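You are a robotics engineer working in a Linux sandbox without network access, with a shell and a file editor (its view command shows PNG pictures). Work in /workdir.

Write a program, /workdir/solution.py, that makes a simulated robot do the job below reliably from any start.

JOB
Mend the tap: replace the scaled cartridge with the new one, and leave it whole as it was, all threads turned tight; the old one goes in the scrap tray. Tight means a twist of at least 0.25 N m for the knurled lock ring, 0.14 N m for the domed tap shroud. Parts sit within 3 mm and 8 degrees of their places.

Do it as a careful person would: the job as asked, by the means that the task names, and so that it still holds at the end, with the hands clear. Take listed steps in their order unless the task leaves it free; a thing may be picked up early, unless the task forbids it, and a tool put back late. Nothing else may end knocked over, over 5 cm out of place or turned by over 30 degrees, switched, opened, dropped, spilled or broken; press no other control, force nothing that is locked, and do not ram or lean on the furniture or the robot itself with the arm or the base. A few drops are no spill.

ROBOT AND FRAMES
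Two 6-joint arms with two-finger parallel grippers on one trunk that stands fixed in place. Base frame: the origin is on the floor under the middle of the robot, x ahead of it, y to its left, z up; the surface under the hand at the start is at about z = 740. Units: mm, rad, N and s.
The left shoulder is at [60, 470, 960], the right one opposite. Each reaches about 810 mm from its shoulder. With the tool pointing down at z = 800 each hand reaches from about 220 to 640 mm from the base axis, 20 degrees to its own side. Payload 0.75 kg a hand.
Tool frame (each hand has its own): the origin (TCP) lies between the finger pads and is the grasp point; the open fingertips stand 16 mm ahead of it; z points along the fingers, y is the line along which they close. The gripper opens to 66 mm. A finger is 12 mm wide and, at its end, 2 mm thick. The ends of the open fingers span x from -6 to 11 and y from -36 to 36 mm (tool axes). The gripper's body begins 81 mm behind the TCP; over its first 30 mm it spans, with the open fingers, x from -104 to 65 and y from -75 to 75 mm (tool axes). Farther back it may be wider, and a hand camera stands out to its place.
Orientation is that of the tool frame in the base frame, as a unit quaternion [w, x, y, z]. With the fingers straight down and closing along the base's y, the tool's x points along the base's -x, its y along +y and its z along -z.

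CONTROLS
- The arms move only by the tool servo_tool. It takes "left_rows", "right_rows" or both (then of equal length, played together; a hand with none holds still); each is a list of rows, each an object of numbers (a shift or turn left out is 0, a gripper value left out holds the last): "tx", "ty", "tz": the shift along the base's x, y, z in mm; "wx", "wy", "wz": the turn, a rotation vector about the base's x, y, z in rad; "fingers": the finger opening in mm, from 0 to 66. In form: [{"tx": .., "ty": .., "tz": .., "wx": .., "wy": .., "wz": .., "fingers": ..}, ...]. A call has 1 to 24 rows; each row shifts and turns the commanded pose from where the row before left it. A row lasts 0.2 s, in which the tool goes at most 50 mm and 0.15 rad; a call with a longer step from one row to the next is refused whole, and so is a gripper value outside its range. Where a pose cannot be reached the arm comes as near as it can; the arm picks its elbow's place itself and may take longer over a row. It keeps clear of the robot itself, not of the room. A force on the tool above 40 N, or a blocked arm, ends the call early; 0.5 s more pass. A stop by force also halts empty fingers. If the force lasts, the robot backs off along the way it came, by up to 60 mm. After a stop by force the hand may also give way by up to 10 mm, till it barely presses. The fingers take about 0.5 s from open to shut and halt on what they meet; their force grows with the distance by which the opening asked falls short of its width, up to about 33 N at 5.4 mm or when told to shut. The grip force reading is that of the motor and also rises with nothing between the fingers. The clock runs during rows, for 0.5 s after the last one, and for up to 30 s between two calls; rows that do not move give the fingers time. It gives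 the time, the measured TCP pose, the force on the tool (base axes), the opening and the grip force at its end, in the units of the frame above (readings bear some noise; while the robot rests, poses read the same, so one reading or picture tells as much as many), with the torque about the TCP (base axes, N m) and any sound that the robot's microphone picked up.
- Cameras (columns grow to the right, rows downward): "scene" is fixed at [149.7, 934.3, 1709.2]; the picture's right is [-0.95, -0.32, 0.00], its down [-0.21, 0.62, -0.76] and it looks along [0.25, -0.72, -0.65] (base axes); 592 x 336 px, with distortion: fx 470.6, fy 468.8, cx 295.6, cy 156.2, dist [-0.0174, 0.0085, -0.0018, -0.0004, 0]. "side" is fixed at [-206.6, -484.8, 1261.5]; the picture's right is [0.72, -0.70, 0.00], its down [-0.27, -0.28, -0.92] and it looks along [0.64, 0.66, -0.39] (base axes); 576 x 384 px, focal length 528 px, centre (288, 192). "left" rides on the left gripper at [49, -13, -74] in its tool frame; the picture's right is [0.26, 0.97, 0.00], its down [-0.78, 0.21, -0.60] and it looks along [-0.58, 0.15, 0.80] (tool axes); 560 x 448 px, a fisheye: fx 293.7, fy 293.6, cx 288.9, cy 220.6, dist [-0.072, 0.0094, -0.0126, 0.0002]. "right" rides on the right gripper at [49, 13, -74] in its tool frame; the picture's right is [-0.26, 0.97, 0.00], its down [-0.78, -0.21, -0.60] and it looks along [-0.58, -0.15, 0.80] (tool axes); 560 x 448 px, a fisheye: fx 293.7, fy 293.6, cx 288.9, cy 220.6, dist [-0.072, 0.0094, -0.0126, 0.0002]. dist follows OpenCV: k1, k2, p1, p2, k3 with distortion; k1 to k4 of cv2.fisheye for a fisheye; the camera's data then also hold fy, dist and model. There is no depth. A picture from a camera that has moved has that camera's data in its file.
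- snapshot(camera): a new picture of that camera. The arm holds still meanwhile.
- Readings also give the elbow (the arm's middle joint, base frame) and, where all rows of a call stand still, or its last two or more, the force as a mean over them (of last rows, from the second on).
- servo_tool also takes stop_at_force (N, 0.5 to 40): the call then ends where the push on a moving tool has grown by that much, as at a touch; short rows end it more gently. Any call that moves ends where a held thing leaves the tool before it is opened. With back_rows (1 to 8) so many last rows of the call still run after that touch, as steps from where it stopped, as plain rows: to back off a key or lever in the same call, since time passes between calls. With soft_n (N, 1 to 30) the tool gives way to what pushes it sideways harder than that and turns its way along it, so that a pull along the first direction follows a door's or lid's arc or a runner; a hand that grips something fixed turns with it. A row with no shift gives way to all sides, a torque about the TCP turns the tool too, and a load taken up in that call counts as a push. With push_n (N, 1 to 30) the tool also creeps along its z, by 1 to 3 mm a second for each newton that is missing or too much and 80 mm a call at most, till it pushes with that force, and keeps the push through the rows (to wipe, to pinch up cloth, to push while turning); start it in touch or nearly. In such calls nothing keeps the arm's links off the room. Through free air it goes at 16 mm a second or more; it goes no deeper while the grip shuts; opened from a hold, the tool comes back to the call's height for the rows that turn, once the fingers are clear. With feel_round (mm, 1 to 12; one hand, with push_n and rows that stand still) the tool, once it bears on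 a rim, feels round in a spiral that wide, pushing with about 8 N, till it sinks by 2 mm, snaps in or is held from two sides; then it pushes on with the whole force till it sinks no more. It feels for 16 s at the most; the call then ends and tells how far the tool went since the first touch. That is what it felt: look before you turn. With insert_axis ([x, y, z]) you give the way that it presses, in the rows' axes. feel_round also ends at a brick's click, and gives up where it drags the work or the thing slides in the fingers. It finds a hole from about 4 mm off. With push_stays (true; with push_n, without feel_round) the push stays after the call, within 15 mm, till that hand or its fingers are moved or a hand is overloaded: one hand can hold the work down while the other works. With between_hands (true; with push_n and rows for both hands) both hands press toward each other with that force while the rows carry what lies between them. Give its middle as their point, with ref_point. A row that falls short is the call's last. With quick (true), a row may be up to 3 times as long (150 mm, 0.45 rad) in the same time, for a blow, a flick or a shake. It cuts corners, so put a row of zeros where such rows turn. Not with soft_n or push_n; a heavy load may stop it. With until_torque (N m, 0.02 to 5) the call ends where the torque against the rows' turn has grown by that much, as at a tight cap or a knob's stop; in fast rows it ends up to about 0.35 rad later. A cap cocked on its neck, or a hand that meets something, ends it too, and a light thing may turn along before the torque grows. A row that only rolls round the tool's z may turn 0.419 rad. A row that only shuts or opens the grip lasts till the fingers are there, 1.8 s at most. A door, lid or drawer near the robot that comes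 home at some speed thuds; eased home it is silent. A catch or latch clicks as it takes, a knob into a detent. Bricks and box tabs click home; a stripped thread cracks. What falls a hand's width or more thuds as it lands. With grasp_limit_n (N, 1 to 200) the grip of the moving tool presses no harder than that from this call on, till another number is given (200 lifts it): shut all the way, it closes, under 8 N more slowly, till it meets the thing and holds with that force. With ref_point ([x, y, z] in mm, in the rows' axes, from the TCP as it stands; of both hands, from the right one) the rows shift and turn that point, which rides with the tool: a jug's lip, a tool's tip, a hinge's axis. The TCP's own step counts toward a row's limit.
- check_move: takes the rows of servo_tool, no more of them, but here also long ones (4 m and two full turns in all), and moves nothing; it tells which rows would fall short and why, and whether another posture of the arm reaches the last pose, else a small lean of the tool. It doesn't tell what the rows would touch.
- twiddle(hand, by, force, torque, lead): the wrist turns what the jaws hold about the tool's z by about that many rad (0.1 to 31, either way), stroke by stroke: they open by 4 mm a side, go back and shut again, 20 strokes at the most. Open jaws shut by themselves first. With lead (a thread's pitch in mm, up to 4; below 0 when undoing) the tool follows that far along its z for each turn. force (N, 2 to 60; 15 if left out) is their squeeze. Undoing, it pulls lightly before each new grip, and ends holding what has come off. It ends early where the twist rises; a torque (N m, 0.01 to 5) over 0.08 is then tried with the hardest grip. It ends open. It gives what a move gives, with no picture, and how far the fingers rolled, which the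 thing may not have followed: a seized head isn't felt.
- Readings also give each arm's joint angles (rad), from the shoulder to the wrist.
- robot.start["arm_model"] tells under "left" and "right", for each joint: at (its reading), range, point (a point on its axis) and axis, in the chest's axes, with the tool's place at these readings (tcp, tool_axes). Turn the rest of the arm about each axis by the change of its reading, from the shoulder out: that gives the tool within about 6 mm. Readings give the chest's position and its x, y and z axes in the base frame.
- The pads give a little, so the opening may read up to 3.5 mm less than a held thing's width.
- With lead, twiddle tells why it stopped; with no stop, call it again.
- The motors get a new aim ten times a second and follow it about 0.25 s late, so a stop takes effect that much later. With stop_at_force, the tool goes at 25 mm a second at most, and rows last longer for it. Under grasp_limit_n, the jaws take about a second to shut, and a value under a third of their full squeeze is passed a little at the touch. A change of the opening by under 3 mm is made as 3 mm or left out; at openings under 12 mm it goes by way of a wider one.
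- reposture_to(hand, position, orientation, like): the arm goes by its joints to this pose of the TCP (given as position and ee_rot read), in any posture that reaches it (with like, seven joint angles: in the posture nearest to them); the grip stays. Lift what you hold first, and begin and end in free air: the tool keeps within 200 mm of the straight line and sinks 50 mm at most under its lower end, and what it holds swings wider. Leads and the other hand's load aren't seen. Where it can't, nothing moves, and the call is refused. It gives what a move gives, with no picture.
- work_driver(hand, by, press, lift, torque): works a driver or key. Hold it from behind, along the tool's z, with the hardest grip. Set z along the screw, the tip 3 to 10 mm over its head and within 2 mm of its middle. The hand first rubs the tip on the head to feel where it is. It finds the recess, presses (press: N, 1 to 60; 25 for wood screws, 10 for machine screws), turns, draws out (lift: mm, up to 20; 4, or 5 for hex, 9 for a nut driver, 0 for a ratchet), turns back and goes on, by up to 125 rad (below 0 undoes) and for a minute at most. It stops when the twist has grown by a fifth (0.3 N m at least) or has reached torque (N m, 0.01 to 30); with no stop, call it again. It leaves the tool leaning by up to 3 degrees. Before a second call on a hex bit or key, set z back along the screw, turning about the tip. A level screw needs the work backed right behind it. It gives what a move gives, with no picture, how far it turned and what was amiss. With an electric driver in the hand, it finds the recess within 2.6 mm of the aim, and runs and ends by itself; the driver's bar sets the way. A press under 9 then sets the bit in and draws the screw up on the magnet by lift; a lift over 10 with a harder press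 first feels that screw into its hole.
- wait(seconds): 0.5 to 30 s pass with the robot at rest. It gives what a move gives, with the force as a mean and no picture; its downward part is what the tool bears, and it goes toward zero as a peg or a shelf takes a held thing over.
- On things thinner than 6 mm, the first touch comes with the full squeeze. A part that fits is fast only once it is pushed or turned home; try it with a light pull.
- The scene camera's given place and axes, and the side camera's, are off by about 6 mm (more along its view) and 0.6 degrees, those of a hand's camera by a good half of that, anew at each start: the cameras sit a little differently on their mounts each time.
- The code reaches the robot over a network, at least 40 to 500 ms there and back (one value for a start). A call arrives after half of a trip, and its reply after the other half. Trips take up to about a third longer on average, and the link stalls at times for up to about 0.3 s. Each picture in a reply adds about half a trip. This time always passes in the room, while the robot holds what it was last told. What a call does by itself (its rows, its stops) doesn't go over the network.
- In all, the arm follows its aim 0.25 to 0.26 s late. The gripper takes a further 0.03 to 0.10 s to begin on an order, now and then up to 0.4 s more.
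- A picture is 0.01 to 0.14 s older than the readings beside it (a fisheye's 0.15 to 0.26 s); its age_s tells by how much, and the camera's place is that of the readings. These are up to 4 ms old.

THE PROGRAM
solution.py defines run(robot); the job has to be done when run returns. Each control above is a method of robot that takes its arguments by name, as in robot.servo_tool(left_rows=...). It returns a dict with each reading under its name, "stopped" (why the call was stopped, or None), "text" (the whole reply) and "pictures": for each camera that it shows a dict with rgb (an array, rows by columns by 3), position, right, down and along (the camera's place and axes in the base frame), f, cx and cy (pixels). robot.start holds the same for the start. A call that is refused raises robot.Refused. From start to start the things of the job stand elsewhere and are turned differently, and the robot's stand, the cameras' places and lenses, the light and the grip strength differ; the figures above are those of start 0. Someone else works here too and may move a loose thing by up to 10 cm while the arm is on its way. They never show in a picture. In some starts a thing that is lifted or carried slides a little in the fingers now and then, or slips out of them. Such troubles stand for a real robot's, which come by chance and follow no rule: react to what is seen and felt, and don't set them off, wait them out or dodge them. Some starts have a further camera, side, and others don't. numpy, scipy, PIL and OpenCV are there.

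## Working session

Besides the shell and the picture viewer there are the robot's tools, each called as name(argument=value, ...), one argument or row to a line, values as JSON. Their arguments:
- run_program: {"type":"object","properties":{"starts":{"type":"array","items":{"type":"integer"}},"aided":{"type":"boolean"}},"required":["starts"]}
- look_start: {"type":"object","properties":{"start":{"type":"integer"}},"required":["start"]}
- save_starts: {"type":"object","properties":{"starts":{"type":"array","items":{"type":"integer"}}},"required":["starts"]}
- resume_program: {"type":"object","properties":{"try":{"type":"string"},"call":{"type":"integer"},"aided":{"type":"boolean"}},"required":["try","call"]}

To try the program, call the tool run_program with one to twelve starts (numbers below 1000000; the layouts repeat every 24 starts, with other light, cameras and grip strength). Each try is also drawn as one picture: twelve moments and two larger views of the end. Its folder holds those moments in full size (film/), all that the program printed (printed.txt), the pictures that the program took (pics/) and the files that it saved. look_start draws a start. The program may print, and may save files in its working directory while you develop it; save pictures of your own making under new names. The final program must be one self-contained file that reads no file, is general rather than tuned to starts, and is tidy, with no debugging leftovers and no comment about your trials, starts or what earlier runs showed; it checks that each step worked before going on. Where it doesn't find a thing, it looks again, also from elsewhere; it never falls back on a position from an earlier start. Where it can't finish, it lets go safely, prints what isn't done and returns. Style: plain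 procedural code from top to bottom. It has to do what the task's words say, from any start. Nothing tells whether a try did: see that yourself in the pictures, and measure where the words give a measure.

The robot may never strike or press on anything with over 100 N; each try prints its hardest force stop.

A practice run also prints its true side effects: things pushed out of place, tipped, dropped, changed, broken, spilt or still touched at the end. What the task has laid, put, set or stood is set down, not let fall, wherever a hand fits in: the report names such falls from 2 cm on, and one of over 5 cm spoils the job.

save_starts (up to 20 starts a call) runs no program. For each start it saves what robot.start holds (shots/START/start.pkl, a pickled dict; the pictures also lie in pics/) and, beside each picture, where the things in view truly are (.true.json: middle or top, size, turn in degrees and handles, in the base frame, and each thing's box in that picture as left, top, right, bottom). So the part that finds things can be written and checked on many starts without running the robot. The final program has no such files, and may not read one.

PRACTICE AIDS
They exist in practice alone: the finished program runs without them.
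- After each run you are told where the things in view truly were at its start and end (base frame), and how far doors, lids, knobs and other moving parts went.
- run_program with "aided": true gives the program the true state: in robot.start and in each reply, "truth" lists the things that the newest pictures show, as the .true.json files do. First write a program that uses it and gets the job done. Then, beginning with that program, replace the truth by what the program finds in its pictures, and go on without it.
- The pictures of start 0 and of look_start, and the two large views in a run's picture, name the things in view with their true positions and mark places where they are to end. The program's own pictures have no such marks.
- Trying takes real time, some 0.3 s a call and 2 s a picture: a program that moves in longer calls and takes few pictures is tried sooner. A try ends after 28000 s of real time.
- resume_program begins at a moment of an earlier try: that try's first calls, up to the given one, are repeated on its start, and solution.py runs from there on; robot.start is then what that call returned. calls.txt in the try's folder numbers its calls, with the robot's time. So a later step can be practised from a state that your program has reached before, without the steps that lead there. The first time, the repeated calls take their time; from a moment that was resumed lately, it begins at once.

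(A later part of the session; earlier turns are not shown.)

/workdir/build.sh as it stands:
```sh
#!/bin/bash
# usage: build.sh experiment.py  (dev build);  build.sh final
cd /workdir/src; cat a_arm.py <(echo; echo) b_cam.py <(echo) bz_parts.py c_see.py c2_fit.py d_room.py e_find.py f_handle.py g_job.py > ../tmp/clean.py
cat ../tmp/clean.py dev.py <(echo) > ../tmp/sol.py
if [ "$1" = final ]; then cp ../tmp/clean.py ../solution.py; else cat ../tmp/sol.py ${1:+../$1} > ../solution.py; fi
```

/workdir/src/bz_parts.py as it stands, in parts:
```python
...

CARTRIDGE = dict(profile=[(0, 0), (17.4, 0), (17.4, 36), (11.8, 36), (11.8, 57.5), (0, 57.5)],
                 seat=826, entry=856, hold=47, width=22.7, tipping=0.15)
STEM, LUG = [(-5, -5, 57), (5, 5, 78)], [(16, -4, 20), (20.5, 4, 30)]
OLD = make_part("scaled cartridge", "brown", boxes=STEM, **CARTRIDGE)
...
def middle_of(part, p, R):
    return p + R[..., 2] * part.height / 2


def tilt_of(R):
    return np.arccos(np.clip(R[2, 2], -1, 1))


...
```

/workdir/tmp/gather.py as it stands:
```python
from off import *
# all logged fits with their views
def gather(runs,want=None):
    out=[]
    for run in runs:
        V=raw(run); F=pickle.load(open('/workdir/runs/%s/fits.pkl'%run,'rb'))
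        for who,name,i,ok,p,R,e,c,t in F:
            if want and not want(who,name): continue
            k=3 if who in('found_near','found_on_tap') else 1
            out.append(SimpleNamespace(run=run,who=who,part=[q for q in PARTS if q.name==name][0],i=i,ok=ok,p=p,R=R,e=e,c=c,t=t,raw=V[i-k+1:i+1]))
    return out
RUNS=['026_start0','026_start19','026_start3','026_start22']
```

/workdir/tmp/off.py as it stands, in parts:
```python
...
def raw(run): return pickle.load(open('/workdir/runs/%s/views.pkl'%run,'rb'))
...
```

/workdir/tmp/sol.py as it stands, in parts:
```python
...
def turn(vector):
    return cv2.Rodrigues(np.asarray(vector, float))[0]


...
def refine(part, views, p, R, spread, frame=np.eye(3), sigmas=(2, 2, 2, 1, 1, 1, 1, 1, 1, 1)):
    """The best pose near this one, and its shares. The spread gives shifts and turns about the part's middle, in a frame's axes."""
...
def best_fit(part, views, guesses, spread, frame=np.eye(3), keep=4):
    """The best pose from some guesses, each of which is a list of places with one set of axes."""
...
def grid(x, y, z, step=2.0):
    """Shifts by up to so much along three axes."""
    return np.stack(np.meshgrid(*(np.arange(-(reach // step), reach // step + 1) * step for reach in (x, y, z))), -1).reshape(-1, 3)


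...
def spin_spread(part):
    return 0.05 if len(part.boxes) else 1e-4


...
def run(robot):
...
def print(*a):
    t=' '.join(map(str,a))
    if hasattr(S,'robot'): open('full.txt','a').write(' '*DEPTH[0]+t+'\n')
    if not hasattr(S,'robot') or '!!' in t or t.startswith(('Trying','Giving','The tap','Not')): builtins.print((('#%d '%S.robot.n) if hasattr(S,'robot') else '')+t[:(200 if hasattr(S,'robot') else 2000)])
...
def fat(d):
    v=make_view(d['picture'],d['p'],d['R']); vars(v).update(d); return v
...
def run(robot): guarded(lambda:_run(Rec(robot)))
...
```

View /workdir/tmp/a.png

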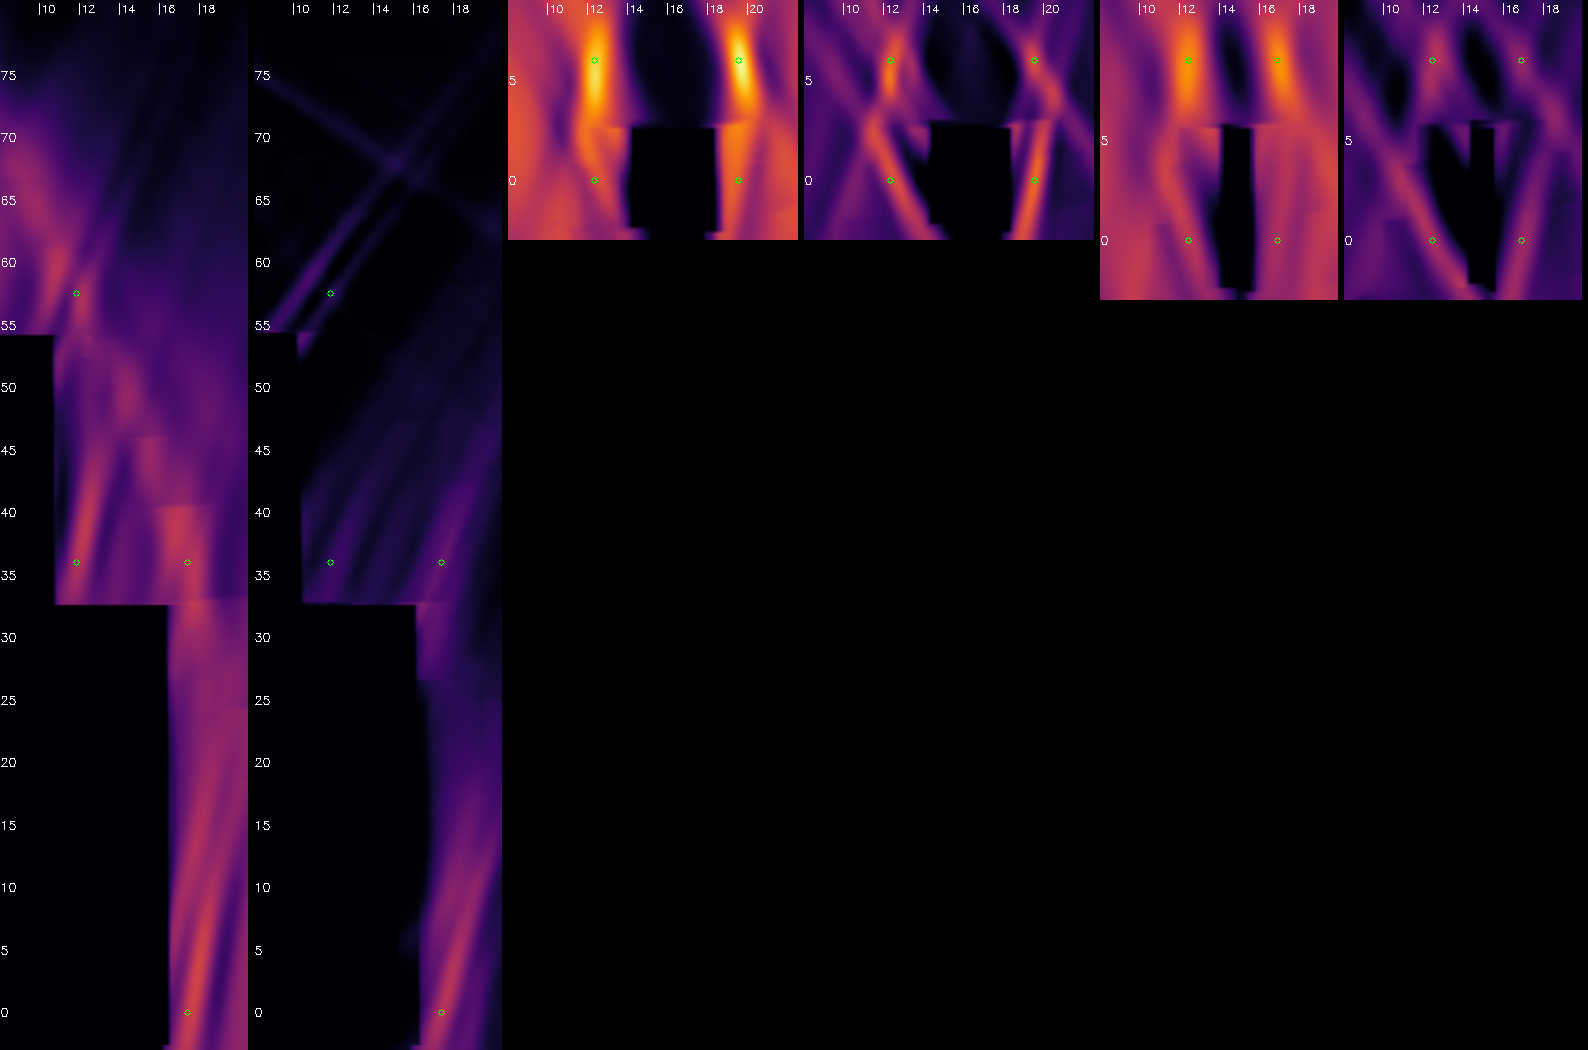

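```bash
cd /workdir; python3 - <<'E'
import re
s=open('src/bz_parts.py').read()
s=s.replace('''CARTRIDGE = dict(profile=[(0, 0), (17.4, 0), (17.4, 36), (11.8, 36), (11.8, 57.5), (0, 57.5)],''','''CARTRIDGE = dict(profile=[(0, 0), (17.4, 0), (17.4, 8), (17.4, 35), (16.4, 36), (11.9, 36), (11.9, 57), (10.8, 58), (0, 58)],''')
s=s.replace('''STEM, LUG = [(-5, -5, 57), (5, 5, 78)], [(16, -4, 20), (20.5, 4, 30)]''','''STEM, LUG = [(-5, -5, 58), (5, 5, 76.8), (-4, -4, 77.9), (4, 4, 78)], [(16, -4, 20), (20.5, 4, 30)]''')
open('src/bz_parts.py','w').write(s)
E
./build.sh; cd tmp; cat > t15.py <<'E'
from gather import *
import sys
def priors(G):
    held=None; prev=None
    for g in G:
        d=g.raw[-1]
        if g.who!='see_load': prev=None; continue
        if prev is not g.part: held=d['parts'][g.part.name][3]
        prev=g.part; g.held=held; yield g
for g in priors(gather(RUNS)):
    if not any(a in g.part.name for a in sys.argv[1:]) or not g.t: continue
    part=g.part; v=fat(g.raw[0]); p,R=v.tool; p0,R0=p+R@g.held[0],R@g.held[1]; middle=middle_of(part,p0,R0)
    tight=refine(part,[v],p0,R0,[0.8,0.6,0.5,0.01,0.02,spin_spread(part)],R)
    pitched = [turn(R[:, 1] * pitch) @ R0 for pitch in (0, -0.15, 0.15, -0.3, 0.3)]
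    guesses = [(middle - axes[:, 2] * part.height / 2 + grid(8, 0, 14) @ R.T, axes) for axes in pitched]
    free = best_fit(part, [v], guesses, [1.5, 0.6, 1.5, 0.015, 0.06, spin_spread(part)], R, keep=5)
    mid=refine(part,[v],p0,R0,[1.5, 0.6, 1.5, 0.015, 0.06, spin_spread(part)],R)
    def f(p_,R_): return '%-17s t%4.1f'%(((g.t[0]-middle_of(part,p_,R_))@R).round(1),np.degrees(tilt_of(R_)))
    print(g.run[9:],'%3d'%g.i,part.name[:6],'z%3.0f'%middle[2],'true t%2d'%g.t[2],'| prior',f(p0,R0),'| tight %.2f %.2f'%(tight.edges,tight.colour),f(tight.p,tight.R),'| mid %.2f'%mid.edges,f(mid.p,mid.R),'| free %.2f'%free.edges,f(free.p,free.R))
E
(python3 t15.py "new" > o1.txt &  python3 t15.py washer limit scaled lock > o2.txt; wait); cat o1.txt o2.txt
```

```text
0  24 new ca z950 true t 0 | prior [-1.9 -1.   0.4]  t 0.1 | tight 0.42 0.44 [-1.  -0.6  0.9]  t 0.2 | mid 0.43 [-1.2 -0.6  1.3]  t 0.1 | free 0.43 [-1.1 -0.6  1.2]  t 0.1
0  25 new ca z901 true t 1 | prior [-2.  -0.5  0.2]  t 1.0 | tight 0.45 0.52 [-0.8  0.1  0.4]  t 0.9 | mid 0.45 [-0.8  0.1  0.5]  t 0.8 | free 0.45 [-0.8  0.1  0.5]  t 0.9
0  26 new ca z960 true t 5 | prior [-0.4 -0.9 -1.8]  t10.1 | tight 0.26 0.41 [-1.1 -0.4 -1.9]  t 9.9 | mid 0.38 [ 0.1 -0.5  0.4]  t 4.8 | free 0.28 [ 1.5 -1.1 -4.6]  t10.2
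0  27 new ca z814 true t 5 | prior [-0.2 -0.1 -1.6]  t10.6 | tight 0.34 0.48 [ 0.6 -0.  -1.5]  t 7.4 | mid 0.38 [ 0.2  0.1 -0. ]  t 6.0 | free 0.41 [-0.   0.2  1.2]  t 5.0
0  36 new ca z950 true t 0 | prior [-1.4  1.6  0.3]  t 0.5 | tight 0.40 0.45 [-0.6  0.2  0.6]  t 0.3 | mid 0.40 [-0.7  0.2  1. ]  t 0.5 | free 0.40 [-0.9  0.3  1.4]  t 0.9
0  37 new ca z801 true t 0 | prior [-0.5  1.6  0.3]  t 0.1 | tight 0.45 0.52 [0.1 0.2 0.5]     t 0.1 | mid 0.45 [0.1 0.2 0.5]     t 0.1 | free 0.44 [-0.   0.3  0.9]  t 0.3
0  46 new ca z950 true t 0 | prior [-1.   0.8  0.8]  t 0.1 | tight 0.42 0.44 [-1.   0.4  1.1]  t 0.1 | mid 0.42 [-1.1  0.4  1.3]  t 0.3 | free 0.42 [-1.   0.4  1. ]  t 0.1
0  47 new ca z902 true t 2 | prior [-0.1  0.5  0.9]  t 1.7 | tight 0.44 0.54 [-0. -0.  1.]     t 1.6 | mid 0.44 [-0.1 -0.   1.2]  t 1.5 | free 0.44 [-0.1 -0.   1.2]  t 1.5
0  48 new ca z952 true t 1 | prior [-0.3  0.7  0.1]  t 0.9 | tight 0.41 0.46 [-0.2 -0.   0.6]  t 1.0 | mid 0.41 [-0.3 -0.   0.8]  t 0.8 | free 0.41 [-0.2 -0.1  0.5]  t 1.0
0  49 new ca z902 true t 2 | prior [-0.6  0.3  0.7]  t 1.7 | tight 0.42 0.47 [-0.4 -0.2  1. ]  t 1.7 | mid 0.42 [-0.4 -0.2  1.2]  t 1.6 | free 0.42 [-0.4 -0.2  1.2]  t 1.6
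0  50 new ca z803 true t 2 | prior [-0.3  0.4 -0.1]  t 2.4 | tight 0.47 0.53 [-0.2 -0.2  0.2]  t 2.6 | mid 0.47 [-0.3 -0.2  0.5]  t 2.5 | free 0.47 [-0.3 -0.2  0.5]  t 2.5
0  59 new ca z952 true t 1 | prior [-0.3  0.4  0.6]  t 0.2 | tight 0.40 0.50 [-0.7 -0.3  0.6]  t 0.9 | mid 0.40 [-0.8 -0.3  0.9]  t 1.0 | free 0.40 [-0.8 -0.3  0.9]  t 1.0
0  60 new ca z802 true t 1 | prior [0.5 0.4 0.5]     t 0.3 | tight 0.47 0.53 [ 0.1 -0.2  0.3]  t 0.6 | mid 0.47 [ 0.2 -0.2  0.2]  t 0.7 | free 0.47 [ 0.2 -0.2  0.2]  t 0.7
0  69 new ca z951 true t 1 | prior [-2.   0.5  0.5]  t 0.6 | tight 0.42 0.49 [-0.8 -0.3  0.9]  t 0.8 | mid 0.42 [-0.8 -0.3  1.1]  t 0.6 | free 0.42 [-0.8 -0.3  0.9]  t 0.7
0  70 new ca z800 true t 1 | prior [-1.   1.1 -0.3]  t 0.4 | tight 0.48 0.53 [-0.1  0.4 -0. ]  t 0.5 | mid 0.48 [-0.1  0.4  0.1]  t 0.5 | free 0.48 [-0.2  0.4  0.3]  t 0.4
0  79 new ca z952 true t 1 | prior [-1.1  0.7 -0.2]  t 0.4 | tight 0.40 0.44 [-0.7 -0.6  0.2]  t 0.9 | mid 0.40 [-0.8 -0.5  0.6]  t 0.9 | free 0.40 [-0.6 -0.6  0.2]  t 0.9
0  80 new ca z802 true t 1 | prior [-0.6  0.7  0.2]  t 0.1 | tight 0.47 0.52 [-0.3 -0.5  0.3]  t 0.5 | mid 0.47 [-0.3 -0.5  0.3]  t 0.6 | free 0.47 [-0.4 -0.4  0.7]  t 0.5
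0  89 new ca z950 true t 1 | prior [-0.6 -0.8  0.5]  t 0.9 | tight 0.40 0.46 [-0.8 -0.5  0.5]  t 0.7 | mid 0.40 [-0.8 -0.5  0.6]  t 0.6 | free 0.39 [-0.6 -0.6  0.2]  t 0.8
0  90 new ca z902 true t 1 | prior [-0.4 -0.9  0.9]  t 1.1 | tight 0.41 0.51 [-0.4 -0.2  0.9]  t 1.1 | mid 0.41 [-0.4 -0.2  0.9]  t 1.1 | free 0.41 [-0.2 -0.2  0.5]  t 1.2
0  91 new ca z958 true t 8 | prior [ 2.2 -0.9 -1.9]  t 7.7 | tight 0.32 0.57 [ 0.4 -1.  -1.8]  t 9.3 | mid 0.42 [-1.  -0.7  0.6]  t 7.9 | free 0.43 [-1.2 -0.6  0.9]  t 7.7
0  92 new ca z899 true t 0 | prior [ 3.8 -0.4 -1.6]  t 0.2 | tight 0.37 0.57 [ 0.7 -0.1 -0.8]  t 1.1 | mid 0.43 [0.2 0.1 0.6]     t 0.4 | free 0.43 [0.2 0.1 0.7]     t 0.3
19  21 new ca z801 true t 0 | prior [-1.8  0.3  0.5]  t 0.4 | tight 0.44 0.38 [0.3 0.2 0.1]     t 0.9 | mid 0.44 [ 0.5  0.2 -0.2]  t 0.7 | free 0.44 [ 0.7  0.2 -0.4]  t 0.4
19  27 new ca z951 true t 0 | prior [-0.8  0.1  0.4]  t 0.2 | tight 0.45 0.64 [0.3 0.  0.8]     t 0.3 | mid 0.46 [0.1 0.  1.1]     t 0.3 | free 0.46 [0.2 0.  1. ]     t 0.2
19  28 new ca z901 true t 2 | prior [-0.9  0.3  0.5]  t 1.8 | tight 0.49 0.69 [0.1 0.1 0.8]     t 1.8 | mid 0.49 [0.1 0.2 1. ]     t 1.7 | free 0.49 [0.  0.2 1.2]     t 1.5
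3  21 new ca z803 true t 0 | prior [-2.  -1.7  0.3]  t 0.4 | tight 0.44 0.69 [ 0.3 -0.1  0.4]  t 0.5 | mid 0.44 [ 0.2 -0.   0.9]  t 0.5 | free 0.38 [ 2.6 -1.1 -4.2]  t 3.1
3  27 new ca z951 true t 1 | prior [ 0.1 -0.7  0.9]  t 0.3 | tight 0.40 0.45 [-0.2 -0.6  0.9]  t 0.6 | mid 0.40 [-0.3 -0.5  1.2]  t 0.6 | free 0.40 [-0.3 -0.5  1.2]  t 0.6
3  28 new ca z905 true t 2 | prior [-0.  -0.2  0.7]  t 2.5 | tight 0.44 0.59 [-0.2 -0.2  0.7]  t 2.3 | mid 0.44 [-0.2 -0.2  0.7]  t 2.3 | free 0.44 [-0.2 -0.2  0.7]  t 2.3
22  39 new ca z954 true t 1 | prior [-0.6  0.8  0.4]  t 0.7 | tight 0.40 0.47 [-0.1  0.2  0.5]  t 0.9 | mid 0.40 [-0.2  0.2  0.5]  t 0.9 | free 0.40 [ 0.1  0.1 -0.1]  t 0.5
22  40 new ca z902 true t 3 | prior [-0.6 -0.1  0.3]  t 3.2 | tight 0.40 0.45 [-0.  -0.5  0.5]  t 2.9 | mid 0.40 [-0.1 -0.5  0.6]  t 2.8 | free 0.40 [ 0.4 -0.6 -0.2]  t 3.2
22  41 new ca z950 true t 2 | prior [-1.1  0.5  0.5]  t 1.4 | tight 0.40 0.47 [-0.3  0.2  0.6]  t 1.7 | mid 0.40 [-0.3  0.2  0.6]  t 1.7 | free 0.40 [-0.2  0.2  0.5]  t 1.6
22  42 new ca z792 true t 3 | prior [-2.1 -0.4  2.2]  t 1.7 | tight 0.46 0.43 [-1.1 -0.3  1.3]  t 3.4 | mid 0.48 [-0.7 -0.4  0.5]  t 3.1 | free 0.48 [-0.7 -0.4  0.5]  t 3.2
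22  51 new ca z950 true t 0 | prior [-0.5 -0.9 -3.4]  t 0.8 | tight 0.40 0.49 [ 2.5 -0.8 -2.3]  t 1.7 | mid 0.43 [ 2.2 -0.6 -1.3]  t 1.0 | free 0.43 [ 2.1 -0.6 -1.1]  t 0.9
22  52 new ca z903 true t 2 | prior [-0.1 -0.7  0.1]  t 2.4 | tight 0.48 0.57 [ 0.2 -0.3  0.3]  t 2.2 | mid 0.48 [ 0.1 -0.3  0.4]  t 2.2 | free 0.48 [ 0.3 -0.3  0. ]  t 2.1
22  56 new ca z804 true t 1 | prior [-0.5 -0.  -1.7]  t 0.3 | tight 0.46 0.56 [ 0.3 -0.4 -0.8]  t 0.1 | mid 0.47 [-0.  -0.3 -0. ]  t 0.6 | free 0.47 [ 0.  -0.3 -0.1]  t 0.6
22  65 new ca z950 true t 0 | prior [-0.2 -0.5 -0.1]  t 0.3 | tight 0.41 0.51 [ 0.2 -0.3  0.1]  t 0.2 | mid 0.41 [ 0.1 -0.2  0.3]  t 0.1 | free 0.40 [ 0.3 -0.3 -0.1]  t 0.4
22  66 new ca z902 true t 2 | prior [-0.2 -0.3  0. ]  t 1.8 | tight 0.42 0.54 [0.4 0.3 0.2]     t 1.9 | mid 0.42 [0.4 0.3 0.3]     t 1.9 | free 0.42 [ 0.6  0.3 -0.3]  t 2.2
22  67 new ca z815 true t21 | prior [ 2.9 -1.4  0.7]  t 1.0 | tight 0.12 0.62 [ 3.2 -0.6  0.6]  t 0.9 | mid 0.25 [ 4.  -0.7 -0. ]  t 9.2 | free 0.50 [ 0.5 -1.3 -0.4]  t20.0
22  78 new ca z953 true t 1 | prior [ 0.9  0.2 -0.4]  t 0.7 | tight 0.41 0.52 [-0.2  0.1 -0.2]  t 0.6 | mid 0.42 [-0.4  0.1  0.4]  t 1.0 | free 0.42 [-0.4  0.1  0.4]  t 1.0
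22  79 new ca z906 true t 4 | prior [-0.2  0.  -0.4]  t 3.7 | tight 0.44 0.57 [-0.2 -0.1 -0.2]  t 3.5 | mid 0.44 [-0.3 -0.1  0.1]  t 3.6 | free 0.43 [-0.1 -0.1 -0.4]  t 3.4
22  83 new ca z806 true t 0 | prior [-0.5 -0.3 -1.2]  t 0.1 | tight 0.48 0.57 [ 0.2 -0.5 -0.3]  t 0.8 | mid 0.49 [-0.1 -0.4  0.3]  t 0.5 | free 0.49 [-0.  -0.4  0.3]  t 0.5
22  92 new ca z950 true t 0 | prior [ 0.1 -0.2 -0.5]  t 0.4 | tight 0.41 0.51 [ 1.1 -0.7  0. ]  t 0.4 | mid 0.41 [ 0.8 -0.6  0.5]  t 0.2 | free 0.41 [ 0.9 -0.6  0.4]  t 0.1
22  93 new ca z904 true t 4 | prior [-1.1 -0.1 -0.3]  t 4.4 | tight 0.44 0.58 [-0.3 -0.3 -0.1]  t 4.3 | mid 0.44 [-0.4 -0.3  0.1]  t 4.4 | free 0.43 [-0.1 -0.4 -0.4]  t 4.1
22  97 new ca z808 true t 3 | prior [ 0.5  0.7 -2.3]  t 0.2 | tight 0.43 0.49 [-0.4  0.4 -2. ]  t 0.5 | mid 0.46 [-0.4  0.2 -0.7]  t 1.9 | free 0.45 [-0.8  0.4  0.3]  t 2.6
22 106 new ca z953 true t 0 | prior [-0.   0.3  0.1]  t 0.3 | tight 0.41 0.48 [ 1.1 -0.1  0.4]  t 0.3 | mid 0.41 [ 1.1 -0.1  0.6]  t 0.1 | free 0.41 [ 1.1 -0.1  0.5]  t 0.2
22 107 new ca z905 true t 1 | prior [-1.  -0.2  0.3]  t 1.3 | tight 0.47 0.57 [ 0.4 -0.4  0.6]  t 1.3 | mid 0.47 [ 0.4 -0.4  0.8]  t 1.2 | free 0.47 [ 0.4 -0.4  0.7]  t 1.3
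0   7 hot li z769 true t 0 | prior [ 0.6 -0.3 -1.2]  t 0.1 | tight 0.52 0.69 [ 0.6 -0.6 -0.8]  t 0.8 | mid 0.53 [ 0.4 -0.6 -0.4]  t 0.6 | free 0.53 [ 0.4 -0.6 -0.4]  t 0.6
0   9 lock r z782 true t 1 | prior [1.5 0.5 1.4]     t 0.5 | tight 0.60 0.98 [0.1 0.1 0.5]     t 0.4 | mid 0.60 [0.2 0.  0.3]     t 0.5 | free 0.60 [0.2 0.  0.3]     t 0.6
0  11 thrust z774 true t 0 | prior [ 1.2  0.4 -0.7]  t 0.3 | tight 0.60 0.64 [ 0.5 -0.3 -0.8]  t 0.8 | mid 0.60 [ 0.6 -0.3 -0.9]  t 1.2 | free 0.60 [ 0.5 -0.3 -0.7]  t 1.0
0  13 scaled z794 true t 3 | prior [-0.8  0.  -0. ]  t 0.5 | tight 0.37 0.35 [-1.5 -0.1 -0.2]  t 1.3 | mid 0.43 [-0.4  0.2 -0.1]  t 2.8 | free 0.41 [-0.7  0.2  0.7]  t 3.4
0  18 scaled z806 true t 1 | prior [-0.1 -0.2  0.6]  t 0.3 | tight 0.26 0.06 [-0.4 -0.6  0.3]  t 0.8 | mid 0.26 [-2.4 -0.2 -0.2]  t 4.4 | free 0.26 [-3.6 -0.5 -0. ]  t 6.1
0  97 thrust z916 true t 1 | prior [0.9 0.3 1. ]     t 0.3 | tight 0.49 0.44 [-0.1 -0.2  0.9]  t 0.2 | mid 0.50 [-0.1 -0.2  0.8]  t 0.5 | free 0.49 [-0.2 -0.2  1.2]  t 0.1
0  98 thrust z892 true t 4 | prior [0.8 0.1 0.4]     t 3.5 | tight 0.48 0.27 [ 0.2 -0.1  0.2]  t 2.8 | mid 0.48 [ 0.3 -0.2  0.1]  t 2.4 | free 0.48 [ 0.2 -0.1  0.3]  t 2.6
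0 103 lock r z926 true t 0 | prior [-0.4  0.8 -0.2]  t 0.1 | tight 0.54 0.95 [-0.1 -0.3  0.3]  t 0.6 | mid 0.54 [-0.2 -0.3  0.5]  t 0.6 | free 0.54 [-0.2 -0.3  0.5]  t 0.6
0 104 lock r z887 true t 1 | prior [-0.2  1.2  0.5]  t 0.6 | tight 0.48 0.91 [-0.1  0.2  0.7]  t 0.3 | mid 0.48 [-0.2  0.2  0.8]  t 0.3 | free 0.48 [-0.2  0.2  0.8]  t 0.3
0 105 lock r z925 true t 2 | prior [ 0.4  0.8 -1. ]  t 1.0 | tight 0.56 0.97 [0.1 0.1 0.1]     t 1.0 | mid 0.57 [-0.1  0.2  0.4]  t 1.0 | free 0.57 [-0.1  0.2  0.4]  t 1.0
0 106 lock r z886 true t 0 | prior [ 0.3  1.3 -0.5]  t 1.1 | tight 0.49 0.92 [-0.1  0.1  0.5]  t 0.8 | mid 0.50 [-0.4  0.1  0.8]  t 0.4 | free 0.50 [-0.4  0.1  0.9]  t 0.4
0 111 hot li z915 true t 1 | prior [0.1 1.1 0.7]     t 0.6 | tight 0.47 0.67 [-0.  -0.4  0.7]  t 0.1 | mid 0.48 [ 0.1 -0.4  0.3]  t 0.7 | free 0.48 [ 0.1 -0.4  0.3]  t 0.7
0 112 hot li z894 true t 2 | prior [-0.1  1.5  0.7]  t 1.4 | tight 0.42 0.57 [-0.4  0.2  0.9]  t 0.9 | mid 0.42 [-0.5  0.2  1.2]  t 0.9 | free 0.42 [-0.1  0.   0.4]  t 0.8
19   7 hot li z767 true t 0 | prior [-0.8  1.1 -0.6]  t 0.6 | tight 0.50 0.61 [-0.2  0.5 -0.3]  t 0.3 | mid 0.51 [-0.1  0.5 -0.3]  t 0.4 | free 0.51 [ 0.5  0.5 -1.3]  t 1.3
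19   9 lock r z778 true t 1 | prior [ 0.4 -0.1  1.1]  t 0.2 | tight 0.55 0.97 [ 0.6 -0.4  0.3]  t 0.5 | mid 0.55 [ 0.8 -0.4 -0. ]  t 0.4 | free 0.55 [ 0.8 -0.4 -0. ]  t 0.4
19  11 thrust z767 true t 0 | prior [-0.4 -0.3 -0.2]  t 0.3 | tight 0.61 0.63 [-0.1 -0.2 -0.1]  t 0.6 | mid 0.61 [ 0.1 -0.4 -0.7]  t 2.2 | free 0.61 [ 0.1 -0.4 -0.7]  t 2.2
19  13 scaled z803 true t 3 | prior [-0.8 -0.7  0.3]  t 0.3 | tight 0.38 0.41 [-0.2 -0.7  0.1]  t 2.8 | mid 0.38 [-0.2 -0.7  0.2]  t 2.9 | free 0.38 [-0.  -0.7 -0.3]  t 2.6
19  18 scaled z807 true t 0 | prior [-0.8 -0.3 -1.3]  t 0.3 | tight 0.29 0.07 [-0.8  0.3 -0.9]  t 2.3 | mid 0.28 [-1.7  0.3 -0.8]  t 3.7 | free 0.28 [-2.1  0.5 -0.7]  t 4.3
19  33 thrust z914 true t 0 | prior [-2.3 -0.1  0.2]  t 0.2 | tight 0.47 0.42 [-0.3 -0.3  0.5]  t 0.9 | mid 0.47 [-0.  -0.4  0. ]  t 2.1 | free 0.47 [ 0.1 -0.4 -0.1]  t 2.3
19  34 thrust z894 true t 6 | prior [-2.7  0.6 -0.1]  t 6.5 | tight 0.47 0.24 [-0.7  0.3  0.3]  t 5.4 | mid 0.48 [-0.5  0.3 -0.1]  t 4.0 | free 0.48 [ 0.3  0.2 -2.7]  t 7.2
19  35 thrust z767 true t 6 | prior [-1.9  0.6 -0.1]  t 6.4 | tight 0.63 0.56 [0.  0.2 0. ]     t 5.4 | mid 0.63 [ 0.2  0.2 -0.4]  t 4.5 | free 0.63 [ 0.3  0.1 -0.5]  t 4.2
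19  41 thrust z913 true t 0 | prior [0.4 0.6 0.2]     t 0.0 | tight 0.47 0.44 [ 0.3 -0.7  0.3]  t 0.7 | mid 0.47 [ 0.2 -0.7  0.3]  t 1.0 | free 0.48 [ 0.4 -0.7 -1.4]  t 9.4
19  42 thrust z893 true t14 | prior [-0.1  1.5  0. ]  t13.5 | tight 0.52 0.44 [-0.2 -0.   0.4]  t12.9 | mid 0.52 [-0.3 -0.   0.7]  t13.0 | free 0.53 [ 0.4  0.  -1.9]  t 4.1
19  47 lock r z927 true t 0 | prior [-0.7  0.9 -0.1]  t 0.2 | tight 0.57 0.98 [-0.7  0.4  0.2]  t 1.0 | mid 0.57 [-0.7  0.4  0.3]  t 1.1 | free 0.57 [-0.7  0.4  0.3]  t 1.1
19  48 lock r z886 true t 1 | prior [-0.7  0.8  0.6]  t 1.3 | tight 0.51 0.94 [-0.5  0.4  0.8]  t 0.7 | mid 0.52 [-0.5  0.4  0.9]  t 0.7 | free 0.52 [-0.5  0.4  0.9]  t 0.7
19  53 hot li z914 true t 1 | prior [ 0.2 -0.4  0.4]  t 0.6 | tight 0.44 0.59 [ 0.4 -0.3  0.1]  t 0.4 | mid 0.45 [ 0.7 -0.4 -0.5]  t 1.2 | free 0.45 [ 1.4 -0.6 -2.1]  t 4.5
19  54 hot li z895 true t 5 | prior [-0.1  0.3  0.3]  t 5.2 | tight 0.40 0.47 [-0.2  0.2  0.2]  t 5.0 | mid 0.40 [ 0.2  0.2 -0.4]  t 4.0 | free 0.40 [ 0.5  0.2 -0.9]  t 2.6
3   7 hot li z771 true t 0 | prior [-0.2  1.  -0.1]  t 0.0 | tight 0.54 0.74 [-0.2  0.5 -0.6]  t 0.2 | mid 0.55 [ 0.3  0.4 -1.7]  t 1.3 | free 0.55 [ 0.3  0.4 -1.7]  t 1.3
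3   9 lock r z779 true t 1 | prior [ 0.2 -0.5  1.9]  t 0.4 | tight 0.59 0.98 [-0.1  0.2  0.6]  t 0.4 | mid 0.60 [0.2 0.2 0. ]     t 0.2 | free 0.60 [ 0.2  0.1 -0.1]  t 0.3
3  11 thrust z765 true t 0 | prior [-0.2  0.2 -0.4]  t 0.4 | tight 0.67 0.69 [-0.  -0.2 -0.3]  t 0.3 | mid 0.67 [ 0.1 -0.2 -0.5]  t 1.1 | free 0.67 [ 0.1 -0.2 -0.5]  t 1.1
3  13 scaled z796 true t 1 | prior [-0.9  0.3  0.9]  t 0.5 | tight 0.41 0.43 [-0.8  0.3  0.7]  t 0.6 | mid 0.41 [-0.7  0.3  0.5]  t 0.5 | free 0.38 [-3.2  0.3  1.7]  t 1.9
3  18 scaled z809 true t 0 | prior [-1.  -0.4  1.1]  t 0.3 | tight 0.36 0.33 [-0.8 -0.3  1. ]  t 0.6 | mid 0.36 [-0.7 -0.2  0.9]  t 0.6 | free 0.36 [-0.7 -0.2  0.9]  t 0.6
3  33 thrust z915 true t 0 | prior [0.2 0.7 0.9]     t 0.3 | tight 0.57 0.45 [-0.4 -0.2  0.7]  t 0.4 | mid 0.57 [-0.3 -0.3  0.4]  t 1.3 | free 0.57 [ 0.  -0.3 -0.2]  t 2.5
3  34 thrust z893 true t 1 | prior [0.1 0.1 0.2]     t 1.1 | tight 0.53 0.36 [-0.4 -0.7  0.4]  t 0.3 | mid 0.54 [-0.4 -0.8 -0. ]  t 2.3 | free 0.54 [-0.3 -0.8 -0.6]  t 6.5
3  39 lock r z924 true t 0 | prior [1.1 0.1 0.5]     t 0.1 | tight 0.59 0.93 [ 0.5 -0.   0.6]  t 0.7 | mid 0.59 [ 0.5 -0.   0.7]  t 0.8 | free 0.59 [ 0.5 -0.   0.7]  t 0.8
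3  40 lock r z888 true t 1 | prior [ 0.5 -0.1  0.5]  t 1.2 | tight 0.49 0.89 [ 0.1 -0.7  0.7]  t 0.5 | mid 0.49 [ 0.1 -0.7  0.7]  t 0.6 | free 0.49 [ 0.1 -0.7  0.7]  t 0.6
3  45 hot li z915 true t 0 | prior [ 1.2  0.  -0.5]  t 0.2 | tight 0.50 0.64 [ 0.8 -0.4 -0.5]  t 1.1 | mid 0.51 [ 0.8 -0.4 -0.7]  t 2.0 | free 0.51 [ 0.8 -0.4 -0.7]  t 2.0
3  46 hot li z893 true t 2 | prior [ 0.4  0.4 -0.5]  t 2.4 | tight 0.46 0.54 [-0.   0.1 -0.4]  t 1.6 | mid 0.46 [-0.   0.1 -0.3]  t 0.9 | free 0.46 [-0.   0.1 -0.3]  t 0.9
22   7 hot li z767 true t 0 | prior [-1.1  0.6 -0.2]  t 0.2 | tight 0.55 0.68 [-0.5  0.5 -0.2]  t 0.4 | mid 0.56 [-0.3  0.4 -0.5]  t 0.9 | free 0.55 [-0.1  0.4 -1. ]  t 1.3
22   9 lock r z773 true t 2 | prior [-0.7 -0.3  1.5]  t 0.9 | tight 0.55 0.98 [-0.9 -0.2  0.6]  t 1.1 | mid 0.55 [-0.8 -0.2  0.4]  t 1.3 | free 0.55 [-0.9 -0.2  0.4]  t 1.3
22  11 thrust z758 true t 1 | prior [-0.5  0.   0.1]  t 1.5 | tight 0.66 0.61 [-0.2  0.3 -0. ]  t 0.8 | mid 0.66 [-0.1  0.2 -0.3]  t 0.7 | free 0.66 [-0.1  0.2 -0.3]  t 0.7
22  13 scaled z802 true t 1 | prior [-0.5 -0.6 -0.2]  t 0.4 | tight 0.40 0.38 [-0.3 -0.6 -0.3]  t 0.6 | mid 0.41 [-0.2 -0.6 -0.5]  t 0.6 | free 0.41 [-0.2 -0.6 -0.5]  t 0.6
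22  33 scaled z965 true t37 | prior [ 2.  -2.  -0.2]  t36.9 | tight 0.29 0.07 [ 0.8 -0.7 -0.5]  t37.5 | mid 0.30 [ 0.8 -0.7 -0.5]  t37.4 | free 0.30 [-0.2 -0.8 -0.2]  t39.3
22 112 thrust z916 true t 1 | prior [ 1.6  0.4 -0.1]  t 0.3 | tight 0.49 0.46 [ 0.1 -0.1 -0.2]  t 0.9 | mid 0.50 [ 0.1 -0.1 -0.4]  t 1.5 | free 0.50 [ 0.1 -0.1 -0.3]  t 1.4
22 113 thrust z892 true t 0 | prior [ 1.7 -0.  -0. ]  t 1.2 | tight 0.44 0.23 [-0.  -0.1  0.3]  t 0.5 | mid 0.46 [-0.  -0.2  0.3]  t 2.2 | free 0.46 [-0.4  0.1  1.4]  t 0.1
22 114 thrust z758 true t 2 | prior [ 1.2 -0.3 -0.5]  t 2.7 | tight 0.69 0.61 [ 0.1 -0.3 -0.4]  t 1.3 | mid 0.69 [ 0.1 -0.3 -0.6]  t 0.8 | free 0.69 [ 0.3 -0.4 -1.1]  t 1.1
22 120 thrust z914 true t 0 | prior [ 0.4  0.5 -0.3]  t 0.2 | tight 0.52 0.44 [ 0.1 -0.3 -0.1]  t 1.1 | mid 0.52 [ 0.  -0.3  0.1]  t 1.2 | free 0.52 [-0.2 -0.3  0.5]  t 0.6
22 121 thrust z892 true t 1 | prior [-0.2  1.5 -0.1]  t 0.5 | tight 0.52 0.24 [-0.6  0.2  0.1]  t 0.9 | mid 0.52 [-0.5  0.2  0. ]  t 1.3 | free 0.52 [-0.4  0.2 -0.2]  t 2.4
22 122 thrust z764 true t 1 | prior [-0.5  1.1  0.1]  t 1.1 | tight 0.65 0.61 [-0.5 -0.  -0.1]  t 0.6 | mid 0.65 [-0.4 -0.1 -0.3]  t 0.4 | free 0.65 [-0.3 -0.1 -0.5]  t 0.6
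22 128 thrust z914 true t 0 | prior [0.1 0.1 0.5]     t 0.2 | tight 0.50 0.43 [-0.3 -0.5  0.5]  t 0.5 | mid 0.51 [-0.2 -0.5  0.3]  t 1.4 | free 0.51 [-0.2 -0.5  0.3]  t 1.4
22 129 thrust z892 true t 2 | prior [0.6 0.9 0.5]     t 2.3 | tight 0.52 0.37 [ 0.3 -0.1  0.6]  t 1.7 | mid 0.52 [ 0.3 -0.1  0.6]  t 1.3 | free 0.52 [ 0.4 -0.2  0.5]  t 0.5
22 134 lock r z925 true t 0 | prior [ 0.7  0.3 -0.4]  t 0.3 | tight 0.57 0.92 [ 0.3  0.2 -0.2]  t 1.2 | mid 0.57 [ 0.2  0.2 -0.1]  t 1.2 | free 0.57 [ 0.2  0.2 -0.1]  t 1.2
22 135 lock r z885 true t 1 | prior [ 0.3  0.2 -0.3]  t 1.1 | tight 0.48 0.89 [0.3 0.3 0. ]     t 0.3 | mid 0.49 [0.2 0.3 0.1]     t 0.2 | free 0.49 [0.2 0.3 0.1]     t 0.2
22 140 hot li z918 true t 0 | prior [ 0.8  0.4 -0.5]  t 0.2 | tight 0.45 0.68 [ 0.3  0.1 -0.6]  t 1.2 | mid 0.46 [ 0.4  0.1 -1. ]  t 2.5 | free 0.46 [ 0.7 -0.1 -1.6]  t 3.7
22 141 hot li z894 true t 4 | prior [ 0.1  0.6 -0.4]  t 3.3 | tight 0.43 0.52 [-0.3 -0.1 -0.4]  t 2.1 | mid 0.43 [-0.1 -0.1 -0.6]  t 1.3 | free 0.43 [-0.1 -0.1 -0.6]  t 1.3
```

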